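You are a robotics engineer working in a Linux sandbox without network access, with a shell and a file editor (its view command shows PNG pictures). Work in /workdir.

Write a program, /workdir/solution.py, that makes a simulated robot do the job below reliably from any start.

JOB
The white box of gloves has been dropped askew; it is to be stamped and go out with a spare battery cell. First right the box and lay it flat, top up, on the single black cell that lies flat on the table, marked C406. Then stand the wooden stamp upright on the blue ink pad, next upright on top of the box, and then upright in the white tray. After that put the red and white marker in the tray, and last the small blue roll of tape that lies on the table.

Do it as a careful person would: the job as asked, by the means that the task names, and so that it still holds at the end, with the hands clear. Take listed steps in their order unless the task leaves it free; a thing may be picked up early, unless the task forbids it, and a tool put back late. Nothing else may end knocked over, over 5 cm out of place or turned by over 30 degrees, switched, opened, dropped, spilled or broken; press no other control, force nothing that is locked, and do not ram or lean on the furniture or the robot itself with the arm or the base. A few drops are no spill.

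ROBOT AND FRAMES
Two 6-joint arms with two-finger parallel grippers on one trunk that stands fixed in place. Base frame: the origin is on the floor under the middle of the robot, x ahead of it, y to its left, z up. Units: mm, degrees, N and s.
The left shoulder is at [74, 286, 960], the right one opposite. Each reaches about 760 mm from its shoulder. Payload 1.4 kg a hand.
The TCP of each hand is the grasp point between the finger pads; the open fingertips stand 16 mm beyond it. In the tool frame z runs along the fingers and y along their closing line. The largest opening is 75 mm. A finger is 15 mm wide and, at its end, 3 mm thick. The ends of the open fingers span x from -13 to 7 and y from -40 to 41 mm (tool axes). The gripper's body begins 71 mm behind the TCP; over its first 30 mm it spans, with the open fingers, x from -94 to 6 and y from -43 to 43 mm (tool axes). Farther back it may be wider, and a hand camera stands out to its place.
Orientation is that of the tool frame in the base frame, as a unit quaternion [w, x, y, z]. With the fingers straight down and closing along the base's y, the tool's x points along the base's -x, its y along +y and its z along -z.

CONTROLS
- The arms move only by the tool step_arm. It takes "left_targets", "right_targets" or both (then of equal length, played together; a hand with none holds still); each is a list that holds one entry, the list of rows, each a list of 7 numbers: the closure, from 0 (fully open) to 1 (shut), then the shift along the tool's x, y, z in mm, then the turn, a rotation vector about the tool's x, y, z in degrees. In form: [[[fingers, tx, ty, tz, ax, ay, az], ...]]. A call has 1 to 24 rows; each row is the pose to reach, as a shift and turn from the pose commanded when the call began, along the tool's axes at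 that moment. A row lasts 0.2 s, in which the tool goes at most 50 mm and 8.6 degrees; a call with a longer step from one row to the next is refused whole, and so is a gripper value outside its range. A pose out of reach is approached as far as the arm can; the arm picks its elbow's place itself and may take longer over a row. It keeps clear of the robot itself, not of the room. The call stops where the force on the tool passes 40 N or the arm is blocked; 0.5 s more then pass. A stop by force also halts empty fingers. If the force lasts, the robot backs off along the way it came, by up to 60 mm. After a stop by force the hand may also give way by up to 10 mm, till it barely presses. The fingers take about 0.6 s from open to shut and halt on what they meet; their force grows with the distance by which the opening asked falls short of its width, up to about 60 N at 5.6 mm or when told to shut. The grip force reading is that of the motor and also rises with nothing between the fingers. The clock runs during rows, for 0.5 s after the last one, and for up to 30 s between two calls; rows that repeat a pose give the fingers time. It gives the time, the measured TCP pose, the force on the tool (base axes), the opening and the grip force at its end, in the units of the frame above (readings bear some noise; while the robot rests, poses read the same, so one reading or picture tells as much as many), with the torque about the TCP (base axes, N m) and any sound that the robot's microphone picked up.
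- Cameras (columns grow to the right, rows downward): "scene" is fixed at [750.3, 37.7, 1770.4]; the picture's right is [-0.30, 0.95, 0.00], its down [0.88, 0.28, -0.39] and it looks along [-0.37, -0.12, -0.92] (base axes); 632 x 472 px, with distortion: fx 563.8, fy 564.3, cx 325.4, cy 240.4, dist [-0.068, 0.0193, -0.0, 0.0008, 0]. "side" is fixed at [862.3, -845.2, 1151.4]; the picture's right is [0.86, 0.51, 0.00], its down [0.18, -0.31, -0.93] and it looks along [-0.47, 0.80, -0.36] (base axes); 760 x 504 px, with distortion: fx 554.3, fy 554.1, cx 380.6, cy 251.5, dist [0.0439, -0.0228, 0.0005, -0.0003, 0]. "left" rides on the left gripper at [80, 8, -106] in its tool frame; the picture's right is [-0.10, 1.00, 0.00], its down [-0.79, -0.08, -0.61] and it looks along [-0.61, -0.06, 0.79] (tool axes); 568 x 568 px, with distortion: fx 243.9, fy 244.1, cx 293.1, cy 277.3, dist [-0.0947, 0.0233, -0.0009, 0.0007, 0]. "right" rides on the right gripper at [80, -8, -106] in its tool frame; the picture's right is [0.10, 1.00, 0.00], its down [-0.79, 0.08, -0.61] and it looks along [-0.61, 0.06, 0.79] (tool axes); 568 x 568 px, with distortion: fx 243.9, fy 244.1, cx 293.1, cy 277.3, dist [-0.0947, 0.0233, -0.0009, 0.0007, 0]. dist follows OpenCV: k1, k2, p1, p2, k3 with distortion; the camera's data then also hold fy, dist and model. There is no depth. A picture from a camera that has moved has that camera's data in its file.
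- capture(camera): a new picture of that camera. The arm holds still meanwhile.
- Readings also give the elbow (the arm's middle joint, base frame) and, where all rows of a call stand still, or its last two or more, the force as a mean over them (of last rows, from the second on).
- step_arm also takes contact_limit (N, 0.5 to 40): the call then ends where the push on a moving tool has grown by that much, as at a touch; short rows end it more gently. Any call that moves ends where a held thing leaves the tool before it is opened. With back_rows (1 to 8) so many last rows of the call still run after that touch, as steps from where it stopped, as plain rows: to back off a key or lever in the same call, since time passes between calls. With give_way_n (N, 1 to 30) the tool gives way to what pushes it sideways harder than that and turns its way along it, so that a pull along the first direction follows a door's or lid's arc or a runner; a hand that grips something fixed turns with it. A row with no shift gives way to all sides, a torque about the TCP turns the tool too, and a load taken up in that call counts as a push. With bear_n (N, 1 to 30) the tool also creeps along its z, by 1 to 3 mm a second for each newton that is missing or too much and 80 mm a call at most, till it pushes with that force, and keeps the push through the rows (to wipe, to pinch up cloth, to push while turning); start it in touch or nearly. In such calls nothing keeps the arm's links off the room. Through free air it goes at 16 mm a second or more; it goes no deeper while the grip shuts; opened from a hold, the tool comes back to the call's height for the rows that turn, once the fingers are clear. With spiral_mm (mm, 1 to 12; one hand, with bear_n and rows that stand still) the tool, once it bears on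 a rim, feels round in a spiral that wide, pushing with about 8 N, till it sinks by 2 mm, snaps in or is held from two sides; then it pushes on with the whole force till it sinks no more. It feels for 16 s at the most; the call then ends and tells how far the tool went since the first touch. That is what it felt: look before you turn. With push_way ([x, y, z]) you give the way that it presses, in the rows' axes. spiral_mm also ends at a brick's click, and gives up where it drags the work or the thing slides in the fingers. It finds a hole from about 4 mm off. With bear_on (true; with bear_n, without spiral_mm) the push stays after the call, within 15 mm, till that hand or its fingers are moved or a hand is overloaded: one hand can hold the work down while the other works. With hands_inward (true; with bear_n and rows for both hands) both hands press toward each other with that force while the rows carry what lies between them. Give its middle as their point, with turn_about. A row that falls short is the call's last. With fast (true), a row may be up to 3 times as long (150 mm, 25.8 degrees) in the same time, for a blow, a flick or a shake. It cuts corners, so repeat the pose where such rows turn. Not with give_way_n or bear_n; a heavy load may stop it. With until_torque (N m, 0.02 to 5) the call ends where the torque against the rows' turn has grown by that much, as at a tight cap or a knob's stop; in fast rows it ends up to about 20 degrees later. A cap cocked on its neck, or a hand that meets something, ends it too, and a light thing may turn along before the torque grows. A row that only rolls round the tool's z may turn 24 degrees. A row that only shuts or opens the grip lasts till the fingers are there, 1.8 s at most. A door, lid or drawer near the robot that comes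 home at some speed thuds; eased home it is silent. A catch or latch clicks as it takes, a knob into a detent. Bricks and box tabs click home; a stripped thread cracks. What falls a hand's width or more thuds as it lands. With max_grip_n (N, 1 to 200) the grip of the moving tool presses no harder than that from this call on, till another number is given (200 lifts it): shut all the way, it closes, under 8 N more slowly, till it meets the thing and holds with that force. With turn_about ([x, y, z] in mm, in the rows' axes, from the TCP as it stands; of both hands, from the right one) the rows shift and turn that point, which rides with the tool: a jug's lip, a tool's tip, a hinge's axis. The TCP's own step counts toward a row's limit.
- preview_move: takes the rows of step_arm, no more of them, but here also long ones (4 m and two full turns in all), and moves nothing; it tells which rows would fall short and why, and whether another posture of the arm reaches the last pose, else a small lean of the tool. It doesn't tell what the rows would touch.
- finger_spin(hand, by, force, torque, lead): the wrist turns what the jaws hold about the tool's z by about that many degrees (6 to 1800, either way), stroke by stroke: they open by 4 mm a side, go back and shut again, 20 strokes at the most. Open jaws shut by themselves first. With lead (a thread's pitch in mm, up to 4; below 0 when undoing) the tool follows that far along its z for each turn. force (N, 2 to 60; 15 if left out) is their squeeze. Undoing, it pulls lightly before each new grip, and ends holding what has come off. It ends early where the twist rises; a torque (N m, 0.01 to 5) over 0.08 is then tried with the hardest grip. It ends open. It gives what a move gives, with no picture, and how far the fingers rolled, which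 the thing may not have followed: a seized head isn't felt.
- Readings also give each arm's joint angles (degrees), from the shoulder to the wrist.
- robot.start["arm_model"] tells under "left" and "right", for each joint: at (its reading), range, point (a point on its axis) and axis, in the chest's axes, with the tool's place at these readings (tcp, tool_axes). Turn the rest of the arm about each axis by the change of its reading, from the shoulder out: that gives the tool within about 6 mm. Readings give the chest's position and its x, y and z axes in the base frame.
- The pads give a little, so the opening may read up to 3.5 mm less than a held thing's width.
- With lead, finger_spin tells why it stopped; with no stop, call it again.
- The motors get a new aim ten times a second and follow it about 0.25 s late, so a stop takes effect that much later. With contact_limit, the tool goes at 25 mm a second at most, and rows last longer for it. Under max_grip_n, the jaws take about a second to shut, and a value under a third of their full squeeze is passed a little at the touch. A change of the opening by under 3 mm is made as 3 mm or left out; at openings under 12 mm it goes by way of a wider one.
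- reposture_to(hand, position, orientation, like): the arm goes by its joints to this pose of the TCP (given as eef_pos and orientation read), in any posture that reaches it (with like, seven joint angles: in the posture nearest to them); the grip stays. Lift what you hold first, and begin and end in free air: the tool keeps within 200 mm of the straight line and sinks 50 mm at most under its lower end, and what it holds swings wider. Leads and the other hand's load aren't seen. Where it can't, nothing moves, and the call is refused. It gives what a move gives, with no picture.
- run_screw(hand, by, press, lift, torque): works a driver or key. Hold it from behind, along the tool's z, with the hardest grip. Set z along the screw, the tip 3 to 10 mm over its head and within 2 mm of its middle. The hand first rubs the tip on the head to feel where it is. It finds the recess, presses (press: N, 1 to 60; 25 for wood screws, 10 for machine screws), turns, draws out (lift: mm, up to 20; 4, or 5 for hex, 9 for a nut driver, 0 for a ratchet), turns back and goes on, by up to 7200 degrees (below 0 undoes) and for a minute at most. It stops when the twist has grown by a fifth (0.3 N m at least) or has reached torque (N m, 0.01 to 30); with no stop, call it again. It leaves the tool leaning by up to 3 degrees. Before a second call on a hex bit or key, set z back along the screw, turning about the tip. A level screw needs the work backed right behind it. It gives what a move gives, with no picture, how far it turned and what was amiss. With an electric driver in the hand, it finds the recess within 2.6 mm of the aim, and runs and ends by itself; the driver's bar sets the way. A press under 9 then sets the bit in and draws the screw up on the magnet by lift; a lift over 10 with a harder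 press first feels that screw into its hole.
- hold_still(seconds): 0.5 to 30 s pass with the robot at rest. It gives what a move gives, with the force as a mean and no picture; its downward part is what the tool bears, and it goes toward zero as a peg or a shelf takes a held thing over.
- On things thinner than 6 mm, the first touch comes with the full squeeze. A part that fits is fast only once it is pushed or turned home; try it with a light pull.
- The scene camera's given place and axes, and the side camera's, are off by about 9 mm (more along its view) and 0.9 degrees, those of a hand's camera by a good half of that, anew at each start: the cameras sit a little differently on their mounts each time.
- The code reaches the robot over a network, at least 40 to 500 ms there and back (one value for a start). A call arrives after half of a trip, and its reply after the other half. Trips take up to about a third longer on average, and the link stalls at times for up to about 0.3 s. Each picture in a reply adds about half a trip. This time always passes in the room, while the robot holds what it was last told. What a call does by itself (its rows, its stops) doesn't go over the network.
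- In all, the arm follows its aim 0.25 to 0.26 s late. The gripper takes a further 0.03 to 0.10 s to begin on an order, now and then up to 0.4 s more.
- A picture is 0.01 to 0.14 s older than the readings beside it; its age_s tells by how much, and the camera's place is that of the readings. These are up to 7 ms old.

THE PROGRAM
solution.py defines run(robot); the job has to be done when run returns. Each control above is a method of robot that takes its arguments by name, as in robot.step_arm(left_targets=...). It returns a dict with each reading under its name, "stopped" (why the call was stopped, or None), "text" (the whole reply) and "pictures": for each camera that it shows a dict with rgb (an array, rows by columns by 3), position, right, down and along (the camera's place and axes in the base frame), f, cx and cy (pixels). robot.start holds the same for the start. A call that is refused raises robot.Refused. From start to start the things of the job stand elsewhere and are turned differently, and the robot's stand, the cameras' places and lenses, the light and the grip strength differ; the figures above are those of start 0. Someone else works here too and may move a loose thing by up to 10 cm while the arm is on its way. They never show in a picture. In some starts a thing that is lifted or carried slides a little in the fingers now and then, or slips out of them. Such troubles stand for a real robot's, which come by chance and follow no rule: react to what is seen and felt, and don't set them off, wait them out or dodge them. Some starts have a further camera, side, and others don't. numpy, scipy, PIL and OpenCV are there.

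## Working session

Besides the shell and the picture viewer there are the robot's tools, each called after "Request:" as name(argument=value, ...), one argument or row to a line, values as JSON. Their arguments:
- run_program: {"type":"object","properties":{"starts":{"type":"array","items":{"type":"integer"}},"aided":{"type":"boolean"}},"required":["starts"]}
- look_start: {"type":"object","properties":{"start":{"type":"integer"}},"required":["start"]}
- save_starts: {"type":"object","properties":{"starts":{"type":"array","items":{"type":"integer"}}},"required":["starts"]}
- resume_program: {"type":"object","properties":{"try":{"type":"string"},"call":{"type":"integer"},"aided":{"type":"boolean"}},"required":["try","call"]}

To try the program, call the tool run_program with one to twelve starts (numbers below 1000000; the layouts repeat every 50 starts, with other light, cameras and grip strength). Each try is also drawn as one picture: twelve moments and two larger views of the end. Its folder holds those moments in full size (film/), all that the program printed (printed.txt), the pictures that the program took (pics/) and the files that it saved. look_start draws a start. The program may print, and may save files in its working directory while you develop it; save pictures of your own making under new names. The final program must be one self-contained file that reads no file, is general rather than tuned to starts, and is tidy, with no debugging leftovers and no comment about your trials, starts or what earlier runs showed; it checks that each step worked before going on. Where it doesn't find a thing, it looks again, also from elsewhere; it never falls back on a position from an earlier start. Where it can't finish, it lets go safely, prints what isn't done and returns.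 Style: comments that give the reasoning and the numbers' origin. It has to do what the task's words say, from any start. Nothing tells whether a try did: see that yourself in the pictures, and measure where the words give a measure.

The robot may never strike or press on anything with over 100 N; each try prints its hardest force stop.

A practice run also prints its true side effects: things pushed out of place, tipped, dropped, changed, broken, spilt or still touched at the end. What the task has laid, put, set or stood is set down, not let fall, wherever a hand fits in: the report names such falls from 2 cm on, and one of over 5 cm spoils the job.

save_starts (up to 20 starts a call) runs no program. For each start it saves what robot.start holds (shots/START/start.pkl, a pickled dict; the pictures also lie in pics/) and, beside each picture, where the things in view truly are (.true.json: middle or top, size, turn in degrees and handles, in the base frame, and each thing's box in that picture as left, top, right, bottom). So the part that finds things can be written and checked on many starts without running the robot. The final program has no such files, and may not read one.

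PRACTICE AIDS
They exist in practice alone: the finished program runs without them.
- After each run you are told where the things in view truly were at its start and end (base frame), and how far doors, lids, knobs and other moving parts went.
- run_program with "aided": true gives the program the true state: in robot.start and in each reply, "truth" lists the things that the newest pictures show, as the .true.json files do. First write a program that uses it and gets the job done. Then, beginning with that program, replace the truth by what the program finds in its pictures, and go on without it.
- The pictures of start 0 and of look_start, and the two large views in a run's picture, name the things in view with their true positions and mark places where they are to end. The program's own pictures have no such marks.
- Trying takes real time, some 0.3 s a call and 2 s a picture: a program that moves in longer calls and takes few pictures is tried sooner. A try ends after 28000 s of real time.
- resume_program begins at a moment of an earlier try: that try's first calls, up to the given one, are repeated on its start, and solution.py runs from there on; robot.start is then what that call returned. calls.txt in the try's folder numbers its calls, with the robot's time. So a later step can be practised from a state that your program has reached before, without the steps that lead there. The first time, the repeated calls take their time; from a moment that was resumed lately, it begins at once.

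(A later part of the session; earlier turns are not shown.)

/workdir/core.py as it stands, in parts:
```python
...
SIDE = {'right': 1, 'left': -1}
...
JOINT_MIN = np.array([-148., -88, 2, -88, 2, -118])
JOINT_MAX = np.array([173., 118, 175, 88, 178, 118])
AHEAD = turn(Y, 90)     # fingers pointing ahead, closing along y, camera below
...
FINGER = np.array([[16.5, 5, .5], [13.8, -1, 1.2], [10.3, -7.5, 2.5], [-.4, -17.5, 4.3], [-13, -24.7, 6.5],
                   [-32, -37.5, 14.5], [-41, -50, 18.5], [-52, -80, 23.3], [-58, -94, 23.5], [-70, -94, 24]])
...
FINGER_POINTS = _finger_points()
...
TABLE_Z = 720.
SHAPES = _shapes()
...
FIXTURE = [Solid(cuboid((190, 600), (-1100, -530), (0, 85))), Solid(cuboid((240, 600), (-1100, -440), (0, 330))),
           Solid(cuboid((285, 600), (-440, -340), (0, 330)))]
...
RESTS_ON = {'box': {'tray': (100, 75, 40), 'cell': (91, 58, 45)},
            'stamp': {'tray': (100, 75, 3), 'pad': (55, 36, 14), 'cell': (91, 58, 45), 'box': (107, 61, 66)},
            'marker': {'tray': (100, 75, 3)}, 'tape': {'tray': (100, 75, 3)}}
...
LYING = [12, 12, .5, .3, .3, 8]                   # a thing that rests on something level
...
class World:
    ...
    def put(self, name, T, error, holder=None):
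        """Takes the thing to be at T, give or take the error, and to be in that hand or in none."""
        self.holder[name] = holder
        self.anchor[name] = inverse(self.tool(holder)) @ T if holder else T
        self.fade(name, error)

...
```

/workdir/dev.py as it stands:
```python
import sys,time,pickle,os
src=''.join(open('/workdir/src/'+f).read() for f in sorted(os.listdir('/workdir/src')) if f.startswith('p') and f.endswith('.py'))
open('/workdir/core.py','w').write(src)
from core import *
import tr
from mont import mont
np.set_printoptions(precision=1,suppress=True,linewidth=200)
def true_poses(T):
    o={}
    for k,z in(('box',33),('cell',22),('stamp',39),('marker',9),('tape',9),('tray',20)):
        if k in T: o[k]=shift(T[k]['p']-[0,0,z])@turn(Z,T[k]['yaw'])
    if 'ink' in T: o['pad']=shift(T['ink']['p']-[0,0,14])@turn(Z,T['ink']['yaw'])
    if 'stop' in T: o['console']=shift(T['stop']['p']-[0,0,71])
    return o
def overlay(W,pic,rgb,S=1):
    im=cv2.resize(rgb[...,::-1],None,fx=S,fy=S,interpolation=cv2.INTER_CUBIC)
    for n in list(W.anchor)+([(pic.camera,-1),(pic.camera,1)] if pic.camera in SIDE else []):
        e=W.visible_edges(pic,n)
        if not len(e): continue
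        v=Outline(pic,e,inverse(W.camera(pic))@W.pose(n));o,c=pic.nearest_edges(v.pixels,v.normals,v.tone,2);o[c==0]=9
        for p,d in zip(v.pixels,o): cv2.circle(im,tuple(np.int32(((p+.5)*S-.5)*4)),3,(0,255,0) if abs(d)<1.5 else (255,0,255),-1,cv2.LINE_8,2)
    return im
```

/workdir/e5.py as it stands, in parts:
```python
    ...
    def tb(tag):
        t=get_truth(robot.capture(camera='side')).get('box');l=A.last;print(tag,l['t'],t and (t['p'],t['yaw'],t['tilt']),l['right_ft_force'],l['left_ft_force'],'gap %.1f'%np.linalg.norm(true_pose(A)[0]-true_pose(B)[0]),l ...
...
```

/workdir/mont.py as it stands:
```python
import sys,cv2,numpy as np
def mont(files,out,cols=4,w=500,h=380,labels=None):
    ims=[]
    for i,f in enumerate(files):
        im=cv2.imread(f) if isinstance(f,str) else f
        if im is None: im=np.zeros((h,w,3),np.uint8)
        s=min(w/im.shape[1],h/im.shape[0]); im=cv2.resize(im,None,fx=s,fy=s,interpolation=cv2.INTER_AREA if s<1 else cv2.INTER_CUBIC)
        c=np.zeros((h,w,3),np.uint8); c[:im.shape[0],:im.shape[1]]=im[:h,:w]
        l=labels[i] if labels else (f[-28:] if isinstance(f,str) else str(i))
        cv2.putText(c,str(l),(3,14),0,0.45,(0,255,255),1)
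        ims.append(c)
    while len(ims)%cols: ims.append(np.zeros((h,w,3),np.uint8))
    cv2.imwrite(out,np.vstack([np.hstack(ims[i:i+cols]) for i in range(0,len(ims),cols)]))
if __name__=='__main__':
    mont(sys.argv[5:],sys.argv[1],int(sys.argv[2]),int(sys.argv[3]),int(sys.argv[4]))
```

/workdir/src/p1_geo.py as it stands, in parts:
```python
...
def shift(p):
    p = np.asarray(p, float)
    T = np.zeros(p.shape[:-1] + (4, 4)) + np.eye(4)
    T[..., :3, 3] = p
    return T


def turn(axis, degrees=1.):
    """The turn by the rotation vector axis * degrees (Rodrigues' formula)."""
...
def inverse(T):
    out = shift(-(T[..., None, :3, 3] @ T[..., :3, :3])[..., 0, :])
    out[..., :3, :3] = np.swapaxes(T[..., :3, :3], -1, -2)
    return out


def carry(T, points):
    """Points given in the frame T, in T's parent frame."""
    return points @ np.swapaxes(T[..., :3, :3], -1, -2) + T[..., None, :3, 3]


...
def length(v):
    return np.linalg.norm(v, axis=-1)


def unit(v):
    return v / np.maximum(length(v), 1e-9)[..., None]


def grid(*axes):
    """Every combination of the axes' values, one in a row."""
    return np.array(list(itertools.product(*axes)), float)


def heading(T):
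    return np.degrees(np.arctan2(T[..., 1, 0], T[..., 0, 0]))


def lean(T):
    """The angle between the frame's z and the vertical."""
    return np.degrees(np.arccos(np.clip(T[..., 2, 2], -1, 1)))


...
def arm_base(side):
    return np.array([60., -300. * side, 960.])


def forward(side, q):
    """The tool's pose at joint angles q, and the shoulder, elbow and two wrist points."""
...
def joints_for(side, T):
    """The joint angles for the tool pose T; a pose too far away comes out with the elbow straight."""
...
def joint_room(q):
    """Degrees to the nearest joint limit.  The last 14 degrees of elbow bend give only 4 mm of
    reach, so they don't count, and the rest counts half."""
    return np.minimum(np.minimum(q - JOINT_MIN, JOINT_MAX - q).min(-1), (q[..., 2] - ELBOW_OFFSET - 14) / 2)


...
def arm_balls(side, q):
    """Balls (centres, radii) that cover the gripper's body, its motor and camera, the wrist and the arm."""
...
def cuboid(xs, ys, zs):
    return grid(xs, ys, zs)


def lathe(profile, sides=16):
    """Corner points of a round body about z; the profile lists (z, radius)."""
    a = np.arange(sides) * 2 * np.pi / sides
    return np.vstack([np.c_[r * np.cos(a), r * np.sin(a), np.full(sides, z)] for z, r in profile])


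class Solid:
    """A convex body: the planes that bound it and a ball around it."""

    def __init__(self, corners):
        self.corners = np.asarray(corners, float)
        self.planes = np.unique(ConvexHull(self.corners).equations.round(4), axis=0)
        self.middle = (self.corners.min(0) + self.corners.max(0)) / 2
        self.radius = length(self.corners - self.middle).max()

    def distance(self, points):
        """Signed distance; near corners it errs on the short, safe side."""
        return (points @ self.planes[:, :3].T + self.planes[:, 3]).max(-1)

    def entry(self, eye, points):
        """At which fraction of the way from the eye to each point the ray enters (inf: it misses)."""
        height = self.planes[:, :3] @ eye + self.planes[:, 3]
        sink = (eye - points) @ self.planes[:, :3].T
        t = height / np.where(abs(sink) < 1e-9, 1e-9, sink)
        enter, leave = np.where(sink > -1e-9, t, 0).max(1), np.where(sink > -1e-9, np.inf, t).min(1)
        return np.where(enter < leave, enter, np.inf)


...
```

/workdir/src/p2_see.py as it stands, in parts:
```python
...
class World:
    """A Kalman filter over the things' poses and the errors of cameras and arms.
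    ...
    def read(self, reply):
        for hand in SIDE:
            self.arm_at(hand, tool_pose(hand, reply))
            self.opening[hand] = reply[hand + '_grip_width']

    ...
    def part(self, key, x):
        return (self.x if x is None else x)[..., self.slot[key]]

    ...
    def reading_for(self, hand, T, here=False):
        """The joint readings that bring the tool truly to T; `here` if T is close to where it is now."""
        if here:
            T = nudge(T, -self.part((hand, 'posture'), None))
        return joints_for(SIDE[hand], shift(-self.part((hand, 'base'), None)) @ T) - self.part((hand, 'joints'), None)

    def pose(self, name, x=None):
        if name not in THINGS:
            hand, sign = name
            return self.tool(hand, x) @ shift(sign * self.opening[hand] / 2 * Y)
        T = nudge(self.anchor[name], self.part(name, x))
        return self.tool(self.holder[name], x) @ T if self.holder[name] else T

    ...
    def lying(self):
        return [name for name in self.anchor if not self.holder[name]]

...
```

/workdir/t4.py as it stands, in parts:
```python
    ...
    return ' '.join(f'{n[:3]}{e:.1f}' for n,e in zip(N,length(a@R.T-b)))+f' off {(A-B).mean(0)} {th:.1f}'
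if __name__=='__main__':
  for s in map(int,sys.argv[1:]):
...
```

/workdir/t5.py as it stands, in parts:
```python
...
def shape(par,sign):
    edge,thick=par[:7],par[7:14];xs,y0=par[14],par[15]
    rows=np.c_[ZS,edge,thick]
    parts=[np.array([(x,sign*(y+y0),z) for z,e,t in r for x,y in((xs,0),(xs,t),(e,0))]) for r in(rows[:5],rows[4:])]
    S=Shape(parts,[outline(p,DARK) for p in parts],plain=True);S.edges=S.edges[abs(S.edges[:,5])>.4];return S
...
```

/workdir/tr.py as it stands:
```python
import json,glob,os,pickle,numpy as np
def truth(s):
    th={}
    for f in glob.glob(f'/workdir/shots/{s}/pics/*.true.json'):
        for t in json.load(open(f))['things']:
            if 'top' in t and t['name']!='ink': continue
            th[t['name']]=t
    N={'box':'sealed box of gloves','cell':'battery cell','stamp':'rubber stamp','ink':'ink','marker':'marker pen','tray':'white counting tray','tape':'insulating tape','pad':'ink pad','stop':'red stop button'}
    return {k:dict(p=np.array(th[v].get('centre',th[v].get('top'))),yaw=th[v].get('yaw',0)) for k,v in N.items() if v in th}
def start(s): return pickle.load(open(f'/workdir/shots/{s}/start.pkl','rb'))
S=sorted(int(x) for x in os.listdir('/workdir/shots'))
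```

View /workdir/start0/pics/000_scene.png

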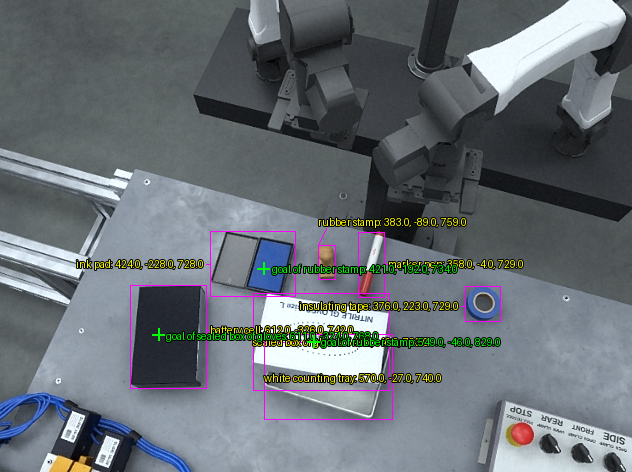

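View /workdir/start0/pics/000_side.png

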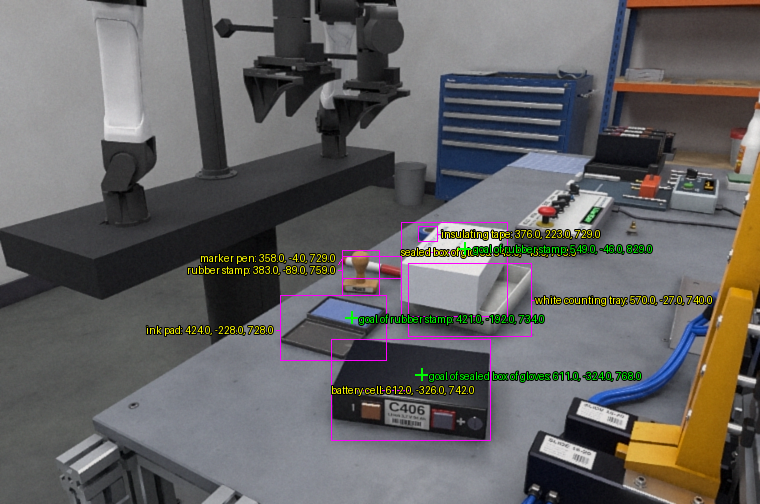

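```bash
cd /workdir && df -h . | tail -1 && cat > src/p3_plan.py <<'EOF'


# ---------------------------------------------------------------- keeping clear

# The robot's shelf, its mast and the feet of its arms, as the fixed cameras show them.
TRUNK = [Solid(cuboid((-60, 180), (-400, 400), (853, 893))), Solid(cuboid((-45, 45), (-45, 45), (893, 1600)))]
TRUNK += [Solid(lathe([(-67, 45), (45, 45)], 8) + arm_base(side)) for side in (-1, 1)]
FINGERTIP = np.array([6.5, 0, 16.5])
TOO_RISKY = 4       # about 2 mm of overlap at the fingertips, to which the soft arm gives way


class Room:
    """What one arm has to keep clear of, as the world is known now; the other arm is parked aside."""

    def __init__(self, world, hand, without=None):
        self.world, self.hand, self.side = world, hand, SIDE[hand]
        self.obstacles = [(world.pose(name), SHAPES[name].solids) for name in world.lying() if name != without]
        self.obstacles += [(np.eye(4), [solid]) for solid in TRUNK]
        if 'console' in world.anchor:
            self.obstacles += [(world.pose('console'), [solid]) for solid in FIXTURE]

    def risk(self, points, radii, error):
        """For each set of balls: every obstacle adds 1 if they touch it, and e times less for each
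        `error` of room that is left."""
        worst = [((points[..., 2] - TABLE_Z - radii) / error).min(-1)]
        for T, solids in self.obstacles:
            corners = np.vstack([solid.corners for solid in solids])
            local = carry(inverse(T), points)
            gap = np.maximum(corners.min(0) - local, local - corners.max(0)).max(-1)    # to a box around it all
            close = gap < radii + 7 * error
            gap[close] = np.min([solid.distance(local[close]) for solid in solids], 0)
            worst.append(((gap - radii) / error).min(-1))
        return np.exp(-np.maximum(worst, -8)).sum(0)

    def arm_risk(self, q, opening, load=np.empty((0, 3)), slack=0):
        """The risk at joint readings q, with a load given by points in the tool's frame."""
        q = q + self.world.part((self.hand, 'joints'), None)
        T = forward(self.side, q)[0]
        finger = FINGER_POINTS + opening / 2 * Y
        points = np.vstack([finger, finger * [1, -1, 1], load])
        centres, radii = arm_balls(self.side, q)
        centres, radii = centres[..., :-3, :], np.r_[np.zeros(len(points)), radii[:-3]]    # not those at the shoulder
        points = np.concatenate([carry(T, points), centres], -2)
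        # After a close look the fingertips are good to 1.5 mm, and the hand's attitude to 1.2 degrees.
        away = length(points - carry(T, FINGERTIP[None]))[0]
        error = 1.5 + slack + .02 * np.minimum(away, 250)
        return self.risk(points + self.world.part((self.hand, 'base'), None), radii, error)

    def reach_cost(self, poses):
        """Joint readings for sets of poses, and what their nearness to the joints' limits costs."""
        q = self.world.reading_for(self.hand, poses)
        room = joint_room(q).min(-1)
        return q, np.where(room > 1.5, 3 * np.exp(-np.maximum(room, 0) / 4), np.inf)

    def touch_cost(self, q, opening):
        """For sets of joint readings: 3 for the worst risk of 1."""
        risk = self.arm_risk(q.reshape(-1, 6), opening).reshape(q.shape[:-1]).max(-1)
        return np.where(risk < TOO_RISKY, 3 * risk, np.inf)

    def route(self, start, goal, opening, load=np.empty((0, 3))):
        """Joint readings to pass on the way to the goal, joined by straight lines in joint space;
        None if every way tried runs into something."""
        def raised(q, height):
            return np.clip(joints_for(self.side, shift(height * Z) @ forward(self.side, q)[0]),
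                           JOINT_MIN + 3, JOINT_MAX - 3) if height else q

        def leg_cost(a, b):
            travel = joint_travel(self.side, a, b)
            steps = np.linspace(a, b, int(travel / 15) + 2)
            # On its way the arm strays a few millimetres more than where it is watched.
            risk = self.arm_risk(steps, opening, load, slack=2.5)
            return np.inf if risk.max() > limit else travel * (1 / 300 + risk.mean() / 4)

        limit = max(1, 1.2 * self.arm_risk(np.array([start, goal]), opening, load, slack=2.5).max())
        heights = (0, 30, 70, 130, 200)
        ups, downs = ([(raised(q, h), leg_cost(q, raised(q, h))) for h in heights] for q in (start, goal))
        ways = [(up + leg_cost(a, b) + down, [a, b]) for i, (a, up) in enumerate(ups)
                for j, (b, down) in enumerate(downs) if up + down < np.inf and (abs(i - j) < 2 or i * j == 0)]
        if not any(cost < np.inf for cost, _ in ways) and not len(load):
            middle = np.array([0., 10, 85, 75, 90, 0])      # high and close to the robot, fingers down
            ways = [(up + leg_cost(a, middle) + leg_cost(middle, b) + down, [a, middle, b])
                    for a, up in ups for b, down in downs if up + down < np.inf]
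        cost, stops = min(ways, key=lambda way: way[0], default=(np.inf, None))
        if cost == np.inf:
            return None
        return [q for q in stops if q is not start and q is not goal] + [goal]


def joint_travel(side, a, b):
    """About how far the hand goes between two sets of joint angles; a degree of turn counts as 4 mm."""
    T = forward(side, np.linspace(a, b, 7))[0]
    cosine = (np.einsum('nij,nij->n', T[1:, :3, :3], T[:-1, :3, :3]) - 1) / 2
    return 6 * max(length(np.diff(T[:, :3, 3], axis=0)).max(), 4 * np.degrees(np.arccos(min(cosine.min(), 1))))


# ---------------------------------------------------------------- grasps and set-downs

HOVER = 55 * Z      # high enough for the open fingers to pass over what they are to take


class Grasps:
    """Ways to take a thing, as arrays with one entry for each.

    hold: the tool's pose in the thing's frame once the fingers are shut.
    entry: that pose while they are still open.
    way_out: the shift in the thing's frame that frees the fingers; None if they leave upward.
    """

    def __init__(self, hold, cost, width, opening, entry=None, way_out=None):
        self.hold, self.cost, self.width, self.opening, self.way_out = hold, cost, width, opening, way_out
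        self.entry = hold if entry is None else entry

    def stand_off(self, T, index):
        """The shift that frees the fingers from the thing at T."""
        if self.way_out is None:
            return HOVER + 0 * T[..., :3, 3]
        return (T[..., :3, :3] @ self.way_out[index][..., None])[..., 0]


def _from_above(middle, headings, tilts, contact, width, opening):
    """Grasps with a level closing line, about which the fingers lean; leaning is what lengthens the reach."""
    a, tilt = grid(headings, tilts).T
    hold = shift(middle) @ turn(Z, a) @ turn(Y, 90 - tilt) @ AHEAD @ shift(-np.array(contact))
    return Grasps(hold, (tilt / 65) ** 2, width, opening)


def _pinches():
    """Only the box's 66 mm of height fit between the fingers, so it is pinched by top and bottom,
    with level fingers, somewhere along an edge that stands free."""
    holds, entries, ways, pitches = [], [], [], []
    for facing, half_length, half_width in ((0, 107, 61), (90, 61, 107), (180, 107, 61), (270, 61, 107)):
        across = half_width - np.r_[8, 14, 20, 28:half_width:16]
        u, depth, skew, roll, pitch = grid(np.r_[across, -across], (17, 21, 26, 34), range(-60, 61, 10), (-90, 90),
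                                           (0, 3, 6)).T
        tip = turn(Z, facing) @ shift(np.c_[depth - half_length, u, 0 * u + 33]) @ turn(Z, skew)
        tool = turn(X, roll) @ AHEAD @ shift(-FINGERTIP)
        holds.append(tip @ tool)
        entries.append(tip @ shift(-10 * X) @ turn(Y, pitch) @ shift(10 * X) @ tool)
        ways.append(-(depth[:, None] + 14) * turn(Z, facing)[:3, 0])
        pitches.append(pitch)
    hold, entry, way_out, pitch = (np.concatenate(a) for a in (holds, entries, ways, pitches))
    # The box's 4 N pry the jaws apart the harder, the shorter the pads' hold is along the lever.
    pad = grid(np.arange(-34, 8, 3), [0], np.arange(-26, 17, 3))
    pad = carry(hold, pad[pad[:, 0] > np.interp(-pad[:, 2], -FINGER[:, 0], FINGER[:, 1])])[..., :2]
    inside = (abs(pad) < (105, 59)).all(-1)
    middle = (pad * inside[..., None]).sum(1) / np.maximum(inside.sum(1), 1)[:, None]
    along = np.einsum('npk,nk->np', pad - middle[:, None], unit(middle))
    extent = np.sqrt(12 * (along ** 2 * inside).sum(1) / np.maximum(inside.sum(1), 1))
    prying = 4 * length(middle) / np.maximum(extent, 1)
    freed = ~(abs(pad + way_out[:, None, :2]) < (115, 69)).all(-1).any(-1)
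    keep = freed & (prying < 36)        # the grip has about 60 N
    return Grasps(hold[keep], ((prying / 24) ** 3 + (pitch / 8) ** 2)[keep], 66, 75, entry[keep], way_out[keep])


# The marker and the tape are so low that only the fingers' last 7 mm get below their middle.
GRASPS = {'box': _pinches(),
          'stamp': _from_above(63 * Z, range(0, 360, 15), (-20, 0, 15, 30, 40, 50, 60, 68), (-3, 0, -2), 30, 56),
          'marker': _from_above(9.5 * Z, (0, 180), range(-40, 61, 5), (3.5, 0, 10), 18, 42),
          'tape': _from_above(10.5 * Z, range(0, 360, 10), (0, 10, 20, 30, 38, 46, 54), (3, 0, 10), 62, 75)}


def set_downs(world, name, goal):
    """Poses in which the thing may end, in the goal's frame, and what each costs."""
    if goal == 'cell':
        x, y, a = grid(range(-18, 19, 6), range(-18, 19, 6), range(0, 360, 10)).T
        cost = (x ** 2 + y ** 2) / 18 ** 2 + np.sqrt(abs(np.sin(np.radians(a))))     # squarely on it is tidiest
    elif goal == 'pad':
        # Turned by 20 degrees, the stamp's 62 x 32 mm still fit on the 96 x 58 mm of ink.
        x, y, a = grid((-10, 0, 10), [0], (-20, -10, 0, 10, 20, 160, 170, 180, 190, 200)).T
        cost = (x / 20) ** 2 + (np.sin(np.radians(a)) / .5) ** 2
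    elif goal == 'box':
        x, y, a = grid(range(-45, 46, 15), range(-24, 25, 12), range(0, 360, 15)).T
        cost = (x / 40) ** 2 + (y / 25) ** 2
    else:
        # The marker goes aslant through the middle, where the left arm can lean along it.  That leaves
        # the near right corner to the stamp and the far left one to the tape.
        x, y, a = grid(range(-72, 73, 8), range(-48, 49, 8), range(0, 360, 15)).T
        T = world.pose('tray')
        spot = np.array({'stamp': (-62, -25), 'marker': (-5, 0), 'tape': (52, 12)}[name]) * np.sign([T[1, 0], T[0, 1]])
        cost = ((x - spot[0]) ** 2 + (y - spot[1]) ** 2) / 30 ** 2
        keep = (cost < 8) & (abs(carry(shift(np.c_[x, y, 0 * x]) @ turn(Z, a), SHAPES[name].corners)[..., :2])
                             < (91, 66)).all((1, 2))
        x, y, a, cost = x[keep], y[keep], a[keep], cost[keep]
    return shift(np.c_[x, y, 0 * x + RESTS_ON[name][goal][2]]) @ turn(Z, a), cost


def surface(name):
    """Some 80 points that stand for a thing while it is carried."""
    edges = SHAPES[name].edges
    return edges[::len(edges) // 80 + 1, :3]


def stance(T, stand_off):
    """The poses that the tool passes around a grasp or a set-down at T."""
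    return np.stack([T, shift(stand_off / 2) @ T, shift(stand_off) @ T, shift(HOVER) @ T], -3)


def best_pairs(world, hand, name, goal, index, hold, cost):
    """Pairs these grasps (by their index in GRASPS, hold and cost) with set-downs.  Gives the best few as
    (cost, position in index, set-down in the goal's frame)."""
    grasps, room = GRASPS[name], Room(world, hand, without=name)
    local, end_cost = set_downs(world, name, goal)
    ends = world.pose(goal) @ local
    # Lifted by 12 mm, the thing is clear of its support and still between the tray's walls.
    end_cost = end_cost + 3 * np.minimum(room.risk(carry(shift(12 * Z) @ ends, surface(name)), 0, 2.5), 5)
    total = (cost[:, None] + end_cost).ravel()
    order, found = np.argsort(total), []
    for batch in np.array_split(order, len(order) // 4000 + 1):
        # What follows only adds to the costs, so it ends once no pair can beat the best.
        bound = min([pair[0] for pair in found], default=np.inf)
        if total[batch[0]] > bound:
            break
        g, e = np.divmod(batch, len(ends))
        q, extra = room.reach_cost(stance(ends[e] @ hold[g], grasps.stand_off(ends[e], index[g])))
        so_far = total[batch] + extra
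        keep = np.argsort(so_far)[:min(500, (so_far < bound).sum())]
        if len(keep):
            costs = so_far[keep] + room.touch_cost(q[keep], grasps.opening)
            found += [(c, g[k], local[e[k]]) for c, k in zip(costs, keep) if c < np.inf]
    return sorted(found, key=lambda pair: pair[0])[:40]


def pick_costs(world, hand, name, index):
    """What it costs to take the thing, as it lies now, with each of these grasps."""
    grasps, room, T = GRASPS[name], Room(world, hand), world.pose(name)
    poses = stance(T @ grasps.entry[index], grasps.stand_off(T, index))
    q, cost = room.reach_cost(poses)
    keep = np.flatnonzero(cost < np.inf)
    for batch in np.array_split(keep, len(keep) // 500 + 1) if len(keep) else ():
        cost[batch] += room.touch_cost(q[batch, :3], grasps.opening)
    return cost + grasps.cost[index]


def plan(world, name, goal):
    """The best way to bring the thing to its goal, as (cost, hand, index of the grasp, set-down), or None."""
    grasps, options = GRASPS[name], []
    for hand in SIDE:
        cost = pick_costs(world, hand, name, np.arange(len(grasps.cost)))
        index = np.argsort(cost)[:min(200, (cost < np.inf).sum())]
        if len(index):
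            options += [(c, hand, index[k], end)
                        for c, k, end in best_pairs(world, hand, name, goal, index, grasps.hold[index], cost[index])]
    for option in sorted(options, key=lambda option: option[0])[:12]:
        _, hand, k, end = option
        start, stop = (world.reading_for(hand, shift(HOVER) @ T @ grasps.hold[k])
                       for T in (world.pose(name), world.pose(goal) @ end))
        load = carry(inverse(grasps.hold[k]), surface(name))
        if Room(world, hand, without=name).route(start, stop, grasps.width, load):
            return option
    return None
EOF
cat > t9.py <<'EOF'
from dev import *
STEPS=[('box','cell'),('stamp','pad'),('stamp','box'),('stamp','tray'),('marker','tray'),('tape','tray')]
def world_of(s):
    W=World(tr.start(s));TT=true_poses(tr.truth(s))
    for n,T in TT.items(): W.put(n,T,LYING)
    return W
if __name__=='__main__':
  print({k:len(g.cost) for k,g in GRASPS.items()})
  for s in (map(int,sys.argv[1:]) if len(sys.argv)>1 else tr.S):
    W=world_of(s);l=[];t=time.time()
    for name,goal in STEPS:
        o=plan(W,name,goal)
        if o is None:
            l.append(f'{name[:3]}>{goal[:3]} NONE');
            E,c=set_downs(W,name,goal);W.put(name,W.pose(goal)@E[c.argmin()],LYING);continue
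        c,h,k,e=o;G=GRASPS[name];pc=pick_costs(W,h,name,np.array([k]))[0]
        if name=='box':
            tip=carry(G.hold[k],FINGERTIP[None])[0];l.append(f'{h[0]} {c:.1f}/{pc:.1f}/{G.cost[k]:.1f} tip{tip[0]:.0f},{tip[1]:.0f} e{e[0,3]:.0f},{e[1,3]:.0f},{heading(e)%180:.0f}')
        else: l.append(f'{h[0]} {c:.1f}/{pc:.1f} t{180-lean(G.hold[k]):.0f}')
        W.put(name,W.pose(goal)@e,LYING)
    print(s,'%.0fs'%(time.time()-t),' | '.join(l),flush=True)
EOF
export OMP_NUM_THREADS=1 OPENBLAS_NUM_THREADS=1; time python t9.py 0 1 5 14
```

```text
/dev/vda        252G  1.9G   80G   3% /
{'box': 13992, 'stamp': 192, 'marker': 42, 'tape': 252}
0 18s r 7.0/4.8/1.1 tip90,1 e0,6,60 | r 0.2/0.1 t15 | r 0.5/0.4 t40 | r 0.6/0.5 t40 | l 2.3/1.8 t40 | r 2.5/1.7 t38
1 15s r 3.5/2.5/1.3 tip86,17 e0,0,50 | r 0.1/0.1 t15 | r 0.5/0.4 t40 | r 0.6/0.5 t40 | l 1.7/0.7 t0 | l 4.1/1.0 t10
5 44s l 12.7/6.4/0.8 tip-73,41 e-6,-12,110 | r 0.1/0.1 t0 | r 0.4/0.2 t30 | r 0.5/0.4 t30 | r 1.8/0.8 t10 | l 1.8/0.7 t0
14 17s r 5.7/4.3/2.0 tip90,47 e0,-6,110 | r 0.1/0.0 t0 | r 0.7/0.6 t50 | r 0.8/0.7 t50 | l 2.4/1.7 t30 | l 2.9/1.8 t46
real	1m35.732s
user	1m33.540s
sys	0m1.993s
```

```bash
cd /workdir && cat > t10.py <<'EOF'
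from t9 import *
import cProfile,pstats
def brk(W,h,q,opening,without=None):
    R=Room(W,h,without);obs=R.obstacles;names=[n for n in W.lying() if n!=without]+['shelf','mast','fl','fr','fx1','fx2','fx3']
    R.obstacles=[];tb=R.arm_risk(q,opening);o={'table':tb.max()}
    for n,ob in zip(names,obs):
        R.obstacles=[ob];o[n]=(R.arm_risk(q,opening)-tb).max()
    return ' '.join(f'{k}:{v:.2f}' for k,v in o.items() if v>.04)
if __name__=='__main__':
  for s in map(int,sys.argv[1:]):
    W=world_of(s);pr=cProfile.Profile();pr.enable();o=plan(W,'box','cell');pr.disable()
    c,h,k,e=o;G=GRASPS['box'];T=W.pose('box');R=Room(W,h)
    q,rc=R.reach_cost(stance(T@G.entry[k],G.stand_off(T,k)));print(s,h,round(c,1),'pick',q[0],'reach %.1f'%rc,brk(W,h,q[:3],75),'g %.1f'%G.cost[k],'pitch %.0f'%(lean(G.entry[k])-90))
    T=W.pose('cell')@e;q,rc=R.reach_cost(stance(T@G.hold[k],G.stand_off(T,k)));print('   place',q[0],'reach %.1f'%rc,brk(W,h,q,75,'box'))
  pstats.Stats(pr).sort_stats('tottime').print_stats(6)
EOF
export OMP_NUM_THREADS=1 OPENBLAS_NUM_THREADS=1; python t10.py 0 1 14 5 | grep -v '^$' | cut -c1-170
```

```text
0 right 7.0 pick [   2.6   64.2  117.2  -77.7   26.2 -102.3] reach 0.2 box:0.60 cell:0.10 pad:0.51 g 1.1 pitch 6
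   place [-30.7  74.1  97.9 -82.   10.3 -90. ] reach 0.9 cell:0.06
1 right 3.5 pick [ 13.7  74.   92.6 -71.6  36.8  86. ] reach 0.1 box:0.19 cell:0.35 tray:0.13 g 1.3 pitch 3
   place [-26.7  82.   73.7 -65.7  22.3  90. ] reach 0.0 
14 right 5.7 pick [  7.3  71.1 102.  -77.2  30.5 -95.1] reach 0.2 box:0.35 cell:0.26 stamp:0.27 tray:0.18 g 2.0 pitch 3
   place [-16.6  76.6  89.3 -76.   34.4 -90. ] reach 0.2 
5 left 12.7 pick [  8.   68.6 102.1 -70.3  35.4  81.5] reach 0.0 box:0.40 tray:1.41 console:0.05 g 0.8 pitch 6
   place [ 36.   79.1  81.8 -70.9  88.   90. ] reach 0.5 tape:0.05 tray:1.35
         257887 function calls in 39.037 seconds
   Ordered by: internal time
   List reduced from 147 to 6 due to restriction <6>
   ncalls  tottime  percall  cumtime  percall filename:lineno(function)
    11002   17.575    0.002   17.575    0.002 {method 'reduce' of 'numpy.ufunc' objects}
       94   11.212    0.119   35.605    0.379 /workdir/core.py:768(risk)
     1600    6.510    0.004    6.515    0.004 /workdir/core.py:45(carry)
     2355    0.941    0.000    2.155    0.001 /workdir/core.py:198(distance)
       92    0.621    0.007   37.347    0.406 /workdir/core.py:781(arm_risk)
       78    0.354    0.005    0.802    0.010 /workdir/core.py:113(joints_for)
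```

```bash
cd /workdir && python - <<'EOF'
import re
p='src/p3_plan.py';s=open(p).read()
a=s.index('        worst = [((points[..., 2]');b=s.index('    def arm_risk')
s=s[:a]+'''        sets, spots = points.shape[:-1], np.ascontiguousarray(points.reshape(-1, 3).T, 'f4')
        radii, error = (np.broadcast_to(np.float32(a), sets).ravel() for a in (radii, error))
        worst = [((spots[2] - TABLE_Z - radii) / error).reshape(sets).min(-1)]
        for T, solids in self.obstacles:
            corners, into = np.vstack([solid.corners for solid in solids]).astype('f4'), inverse(T).astype('f4')
            local = into[:3, :3] @ spots + into[:3, 3:]
            # The gap to a box around all its solids is good enough for what is far from it.
            gap = np.maximum(corners.min(0)[:, None] - local, local - corners.max(0)[:, None]).max(0)
            close = np.flatnonzero(gap < radii + 6 * error)
            gap[close] = np.min([(solid.planes[:, :3] @ local[:, close] + solid.planes[:, 3:]).max(0)
                                 for solid in solids], 0)
            worst.append(((gap - radii) / error).reshape(sets).min(-1))
        return np.exp(-np.maximum(worst, -8)).sum(0)

'''+s[b:]
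open(p,'w').write(s)
p='src/p1_geo.py';s=open(p).read()
a=s.index('    def distance(self, points):');b=s.index('    def entry(')
s=s[:a]+s[b:]
s=s.replace('''        self.middle = (self.corners.min(0) + self.corners.max(0)) / 2
        self.radius = length(self.corners - self.middle).max()
''','').replace('"""A convex body: the planes that bound it and a ball around it."""','"""A convex body: its corners and the planes that bound it."""')
open(p,'w').write(s)
EOF
grep -n "\.middle\|\.radius\|\.distance(" src/*.py; export OMP_NUM_THREADS=1 OPENBLAS_NUM_THREADS=1; (python t9.py $(seq 0 19) > o1.txt &  sleep 2; python t9.py $(seq 20 39) > o2.txt; wait); cat o1.txt o2.txt
```

```text
{'box': 13992, 'stamp': 192, 'marker': 42, 'tape': 252}
0 6s r 7.0/4.8/1.1 tip90,1 e0,6,60 | r 0.2/0.1 t15 | r 0.5/0.4 t40 | r 0.6/0.5 t40 | l 2.3/1.8 t40 | r 2.5/1.7 t38
1 4s r 3.5/2.5/1.3 tip86,17 e0,0,50 | r 0.1/0.1 t15 | r 0.5/0.4 t40 | r 0.6/0.5 t40 | l 1.7/0.7 t0 | l 4.1/1.0 t10
2 4s r 6.0/3.0/1.7 tip93,-35 e-18,-6,140 | r 0.1/0.1 t15 | r 0.7/0.6 t50 | r 0.8/0.7 t50 | l 2.0/1.3 t20 | l 2.5/1.4 t30
3 4s r 2.8/2.0/1.2 tip86,-17 e12,0,0 | r 0.2/0.0 t0 | r 0.7/0.6 t50 | r 0.8/0.7 t50 | l 2.4/1.8 t30 | l 2.7/1.8 t46
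4 3s r 4.8/3.1/1.3 tip-87,-44 e-6,0,30 | r 0.1/0.0 t0 | r 0.5/0.4 t40 | r 0.6/0.5 t40 | l 1.8/1.3 t20 | l 2.3/1.0 t0
5 10s l 12.7/6.4/0.8 tip-73,41 e-6,-12,110 | r 0.1/0.1 t0 | r 0.4/0.2 t30 | r 0.5/0.4 t30 | r 1.8/0.8 t10 | l 1.8/0.7 t0
6 3s r 3.0/1.7/0.5 tip90,-17 e0,0,70 | r 0.1/0.0 t0 | r 0.8/0.6 t50 | r 1.0/0.9 t60 | l 2.4/1.6 t30 | l 2.7/1.7 t46
7 3s r 2.7/1.8/0.5 tip90,-17 e12,-6,0 | r 0.1/0.1 t15 | r 1.0/0.9 t60 | r 1.1/1.0 t60 | l 2.4/1.8 t40 | l 3.2/1.7 t46
8 5s r 5.7/4.8/1.8 tip86,17 e-12,0,0 | r 0.1/0.1 t0 | r 0.5/0.4 t40 | r 0.6/0.5 t40 | r 1.0/0.6 t5 | r 2.1/1.4 t30
9 3s l 3.2/2.0/0.9 tip87,-40 e12,-6,0 | r 0.1/0.0 t0 | r 0.6/0.4 t40 | r 0.7/0.6 t40 | l 2.1/1.4 t25 | l 2.8/1.9 t46
10 4s r 4.1/2.7/1.2 tip86,-17 e-12,0,20 | l 0.2/0.1 t15 | r 0.7/0.4 t40 | r 0.8/0.7 t50 | l 1.3/0.6 t10 | l 4.0/0.8 t0
11 4s r 3.1/2.0/0.7 tip81,-41 e0,0,90 | r 0.2/0.1 t15 | r 0.9/0.6 t50 | r 0.9/0.8 t50 | l 2.3/1.5 t25 | l 2.7/1.8 t46
12 4s r 2.6/1.4/0.6 tip81,-53 e0,0,130 | r 0.1/0.1 t15 | r 1.0/0.9 t60 | r 1.0/1.0 t60 | l 2.2/1.7 t35 | l 2.3/1.7 t46
13 4s r 2.9/1.8/1.0 tip81,-53 e-6,0,40 | r 0.2/0.0 t0 | r 1.0/0.9 t60 | r 1.0/0.9 t60 | l 1.9/1.2 t15 | l 1.6/0.7 t0
14 5s r 5.7/4.3/2.0 tip90,47 e0,-6,110 | r 0.1/0.0 t0 | r 0.7/0.6 t50 | r 0.8/0.7 t50 | l 2.4/1.9 t40 | l 2.6/1.6 t38
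15 4s r 3.9/2.8/1.4 tip81,-53 e0,0,150 | r 0.1/0.0 t0 | r 0.6/0.4 t40 | r 0.7/0.6 t40 | l 2.1/1.4 t25 | l 2.7/1.6 t38
16 7s r 3.6/2.1/0.5 tip86,-1 e6,0,110 | r 0.1/0.1 t15 | r 0.7/0.6 t50 | r 0.8/0.7 t50 | l 2.5/1.9 t25 | l 2.7/1.7 t46
17 7s r 5.6/3.8/1.7 tip90,33 e0,6,50 | r 0.1/0.1 t0 | r 0.5/0.4 t40 | r 0.6/0.5 t40 | l 2.2/1.6 t35 | l 2.6/1.6 t38
18 4s box>cel NONE | r 0.1/0.0 t0 | r 0.5/0.4 t40 | r 0.6/0.5 t40 | l 1.2/0.8 t5 | l 1.4/0.7 t0
19 5s r 3.8/2.7/0.8 tip86,17 e0,0,60 | r 0.1/0.1 t0 | r 1.0/0.9 t60 | r 1.1/0.9 t60 | l 2.4/1.7 t40 | l 4.0/1.7 t46
{'box': 13992, 'stamp': 192, 'marker': 42, 'tape': 252}
20 3s r 4.3/2.4/0.6 tip86,1 e0,6,130 | r 0.2/0.1 t0 | r 1.2/0.9 t60 | r 1.1/1.0 t60 | l 2.3/1.6 t30 | l 2.7/1.7 t46
21 4s r 3.1/2.2/1.1 tip86,-17 e12,0,0 | r 0.2/0.1 t0 | r 0.7/0.6 t50 | r 0.8/0.7 t50 | l 2.0/1.3 t20 | l 2.5/1.5 t30
22 3s r 4.7/2.8/1.2 tip81,-47 e-6,0,40 | r 0.0/0.0 t0 | r 0.4/0.2 t30 | r 0.5/0.4 t30 | r 1.3/0.7 t10 | l 2.2/1.4 t30
23 3s r 3.1/2.2/1.4 tip86,-33 e-12,0,0 | r 0.1/0.0 t0 | r 0.7/0.6 t50 | r 0.8/0.7 t50 | l 1.6/0.6 t10 | l 4.3/1.4 t30
24 17s l 13.4/6.4/0.7 tip-86,33 e-12,6,10 | r 0.0/0.0 t0 | r 0.3/0.2 t30 | r 0.3/0.3 t30 | r 1.9/0.6 t15 | l 1.5/0.7 t0
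25 3s r 3.9/2.4/0.9 tip81,-41 e0,0,80 | r 0.1/0.1 t0 | r 0.5/0.4 t40 | r 0.5/0.5 t40 | l 1.1/0.7 t5 | l 1.4/0.7 t0
26 3s l 5.1/3.5/1.3 tip87,-35 e0,6,140 | l 0.1/0.1 t0 | r 0.5/0.4 t40 | r 0.8/0.7 t50 | l 1.5/0.6 t10 | l 4.1/0.8 t0
27 4s r 2.7/1.5/0.5 tip90,-17 e0,0,80 | r 0.1/0.1 t0 | r 1.2/0.9 t60 | r 1.2/1.2 t60 | l 2.6/1.8 t45 | l 5.3/1.8 t46
28 5s r 4.2/2.7/1.6 tip86,-1 e0,0,70 | r 0.1/0.0 t0 | r 0.3/0.1 t20 | r 0.7/0.6 t50 | l 1.2/0.7 t0 | l 1.6/1.0 t10
29 4s r 4.1/2.8/1.0 tip81,-53 e6,6,20 | r 0.2/0.1 t0 | r 0.5/0.4 t40 | r 0.6/0.5 t40 | l 2.1/1.6 t30 | l 2.5/1.7 t46
30 3s r 4.2/3.3/1.4 tip81,-53 e0,0,160 | r 0.1/0.1 t15 | r 0.7/0.6 t50 | r 1.0/0.7 t50 | l 1.7/0.5 t15 | l 4.1/1.6 t38
31 4s r 3.3/2.4/1.4 tip86,-41 e12,0,0 | r 0.1/0.0 t0 | r 0.6/0.4 t40 | r 0.7/0.6 t40 | l 2.1/1.5 t25 | l 2.7/1.8 t46
32 3s r 4.4/2.8/1.4 tip81,-53 e-6,-6,30 | r 0.2/0.1 t15 | r 0.5/0.4 t40 | r 0.6/0.5 t40 | l 2.1/1.6 t30 | r 2.6/1.7 t46
33 3s r 3.9/3.0/1.4 tip86,33 e0,0,40 | r 0.1/0.1 t0 | r 0.5/0.4 t40 | r 0.6/0.5 t40 | l 1.4/0.7 t0 | l 3.8/0.7 t0
34 8s l 5.4/4.0/1.6 tip87,-44 e0,0,100 | r 0.1/0.0 t0 | r 0.4/0.2 t30 | r 0.5/0.4 t30 | l 2.3/1.7 t35 | l 2.6/1.6 t38
35 5s r 4.4/3.4/1.8 tip99,-44 e0,0,140 | l 0.2/0.1 t15 | r 1.0/0.9 t60 | r 1.3/0.9 t60 | l 2.1/1.6 t30 | l 2.4/1.7 t46
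36 5s r 3.4/1.9/0.5 tip86,-1 e0,0,70 | r 0.1/0.1 t0 | r 0.6/0.4 t40 | r 0.8/0.7 t50 | l 1.4/0.7 t10 | l 3.8/0.8 t0
37 6s r 3.1/1.9/1.1 tip81,-53 e0,6,160 | r 0.1/0.0 t0 | r 0.7/0.6 t50 | r 0.8/0.7 t50 | l 1.5/0.6 t10 | l 3.9/0.8 t0
38 4s r 2.8/1.9/0.8 tip81,-47 e0,0,160 | r 0.1/0.1 t15 | r 1.1/0.9 t60 | r 1.1/1.0 t60 | l 2.5/1.8 t50 | r 3.1/2.2 t46
39 3s r 3.8/2.6/0.9 tip81,-53 e0,0,130 | r 0.1/0.1 t0 | r 0.8/0.6 t50 | r 0.9/0.8 t50 | l 2.0/1.3 t20 | l 2.6/1.5 t30
```

```bash
cd /workdir && cat > top.py <<'EOF'
from t10 import *
def top(W,arms=(),S=.55):
    im=np.full((int(900*S),int(1150*S),3),255,'u1');px=lambda P:np.int32(np.c_[(600-P[:,1])*S,(900-P[:,0])*S])
    col=dict(box=(0,150,0),cell=(0,0,0),tray=(150,150,150),pad=(255,0,0),stamp=(0,120,200),marker=(0,0,255),tape=(200,100,0),console=(120,0,120))
    for n in W.anchor:
        for so in SHAPES[n].solids: cv2.polylines(im,[cv2.convexHull(px(carry(W.pose(n),so.corners)))],True,col[n],1)
    if 'console' in W.anchor:
      for so in FIXTURE: cv2.polylines(im,[cv2.convexHull(px(carry(W.pose('console'),so.corners)))],True,(0,200,255),1)
    for so in TRUNK: cv2.polylines(im,[cv2.convexHull(px(so.corners))],True,(0,200,255),1)
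    for h,q,c,load in arms:
        C,r=arm_balls(SIDE[h],q)
        for p,rr in zip(px(C),r): cv2.circle(im,tuple(map(int,p)),int(rr*S),c,1)
        T=forward(SIDE[h],q)[0];cv2.polylines(im,[cv2.convexHull(px(carry(T,FINGER_POINTS)))],True,c,1)
        if load is not None: cv2.polylines(im,[cv2.convexHull(px(carry(T,load)))],True,c,1)
    return im
if __name__=='__main__':
  ims=[]
  for s in map(int,sys.argv[1:]):
    W=world_of(s);G=GRASPS['box'];opts=[]
    for h in SIDE:
        cost=pick_costs(W,h,'box',np.arange(len(G.cost)));idx=np.argsort(cost)[:min(200,(cost<np.inf).sum())]
        o=[(c,h,idx[k],e) for c,k,e in best_pairs(W,h,'box','cell',idx,G.hold[idx],cost[idx])] if len(idx) else []
        print(s,h,(cost<np.inf).sum(),np.sort(cost)[[0,20,199]],[round(x[0],1) for x in o[:3]]);opts+=o
    arms=[]
    if opts:
        c,h,k,e=min(opts,key=lambda o:o[0]);arms=[(h,W.reading_for(h,W.pose('box')@G.hold[k]),(255,0,255),None),(h,W.reading_for(h,W.pose('cell')@e@G.hold[k]),(200,200,0),carry(inverse(G.hold[k]),SHAPES['box'].corners))]
    ims.append(top(W,arms))
  mont(ims,'v/a.png',2,633,495,sys.argv[1:])
EOF
export OMP_NUM_THREADS=1 OPENBLAS_NUM_THREADS=1; python top.py 5 18 24 0
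```

```text
5 right 60 [ 7.5 10.7  inf] [np.float64(12.7), np.float64(12.8), np.float64(12.9)]
5 left 219 [ 5.4  8.2 13.9] [np.float64(12.7), np.float64(13.3), np.float64(13.3)]
18 right 1083 [1.6 2.2 3.3] [np.float64(2.9), np.float64(3.0), np.float64(3.0)]
18 left 252 [ 2.8  4.2 11.2] [np.float64(4.8), np.float64(4.9), np.float64(4.9)]
24 right 70 [5.2 9.8 inf] [np.float64(15.6), np.float64(18.4), np.float64(19.1)]
24 left 453 [4.5 7.  9.8] [np.float64(13.4), np.float64(13.5), np.float64(13.6)]
0 right 525 [2.3 3.6 8.2] [np.float64(7.0), np.float64(7.0), np.float64(7.0)]
0 left 892 [2.6 5.6 8.3] [np.float64(8.2), np.float64(8.2), np.float64(8.3)]
```

View /workdir/v/a.png

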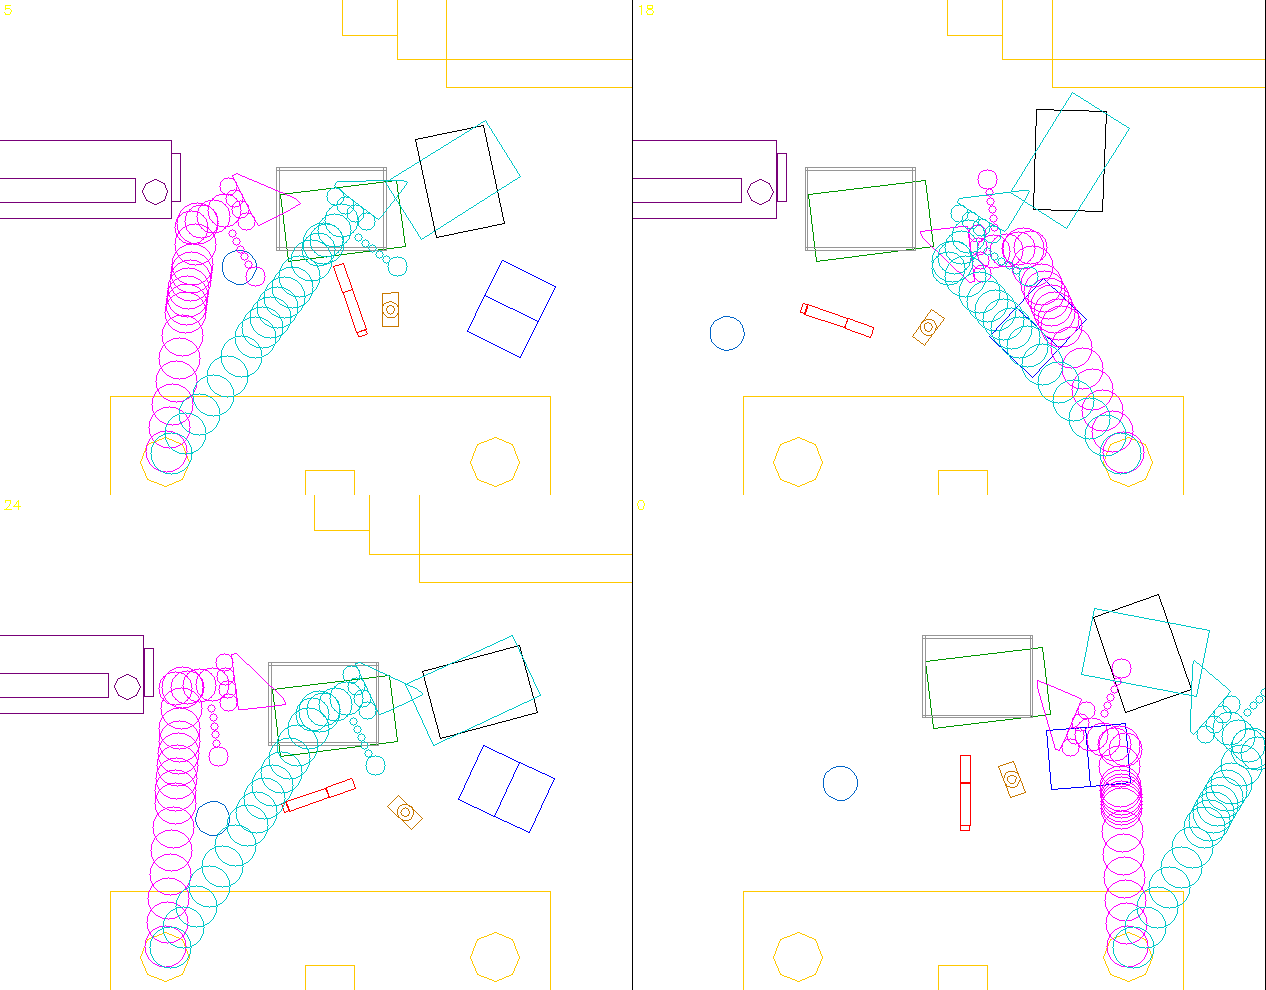

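```bash
cd /workdir && ls runs/006_start1 runs/006_start1/pics | head -30; head -c 900 runs/006_start1/calls.txt; python - <<'EOF'
p='src/p3_plan.py';s=open(p).read()
s=s.replace('''    def __init__(self, world, hand, without=None):
        self.world, self.hand, self.side = world, hand, SIDE[hand]
        self.obstacles = [(world.pose(name), SHAPES[name].solids) for name in world.lying() if name != without]
''','''    def __init__(self, world, hand, handled=None, carried=False):
        self.world, self.hand, self.side = world, hand, SIDE[hand]
        solids = {name: SHAPES[name].solids for name in world.lying() if not (carried and name == handled)}
        if handled == 'box' and 'tray' in solids:
            # Level fingers could pass its thin walls unnoticed, between the points that stand for them.
            solids['tray'] = [Solid(SHAPES['tray'].corners)]
        self.obstacles = [(world.pose(name), solids[name]) for name in solids]
''')
s=s.replace('Room(world, hand, without=name)','Room(world, hand, name, carried=True)').replace('GRASPS[name], Room(world, hand), world','GRASPS[name], Room(world, hand, name), world')
s=s.replace('''    total = (cost[:, None] + end_cost).ravel()
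''','''    total = (cost[:, None] + end_cost).ravel()
    starts = world.reading_for(hand, world.pose(name) @ hold)
''').replace('''        so_far = total[batch] + extra
''','''        so_far = total[batch] + extra + (abs(q[:, 0] - starts[g]).max(-1) / (70 if name == 'box' else 200)) ** 2
''')
open(p,'w').write(s)
EOF
sed -i 's/def brk(W,h,q,opening,without=None):/def brk(W,h,q,opening,without=None,name="box"):/; s/R=Room(W,h,without)/R=Room(W,h,name,bool(without))/' t10.py
```

```text
runs/006_start1:
calls.txt
film
film.png
o112.png
o130.png
o96.png
pics
printed.txt
solution.py

runs/006_start1/pics:
000_left.json
000_left.png
000_right.json
000_right.png
000_scene.json
000_scene.png
000_side.json
000_side.png
005_right.json
005_right.png
007_right.json
007_right.png
010_right.json
010_right.png
017_side.json
017_side.png
018_right.json
018_right.png
1 2.8 s step_arm
2 7.7 s step_arm
3 9.6 s step_arm
4 9.9 s capture
5 11.2 s step_arm
6 11.6 s capture
7 13.0 s step_arm
8 13.3 s capture
9 14.7 s step_arm
10 15.8 s step_arm
11 16.8 s step_arm
12 17.8 s step_arm
13 18.8 s step_arm
14 19.2 s capture
15 19.7 s capture
16 21.6 s step_arm
17 22.7 s step_arm
18 23.1 s capture
19 24.6 s step_arm
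20 25.0 s capture
21 26.5 s step_arm
22 26.9 s capture
23 28.5 s step_arm
24 28.9 s capture
25 29.5 s capture
26 31.9 s step_arm
27 32.3 s capture
28 38.3 s hold_still
29 38.6 s capture
30 41.1 s step_arm
31 43.8 s step_arm
32 44.1 s capture
33 46.3 s step_arm
34 46.6 s capture
```

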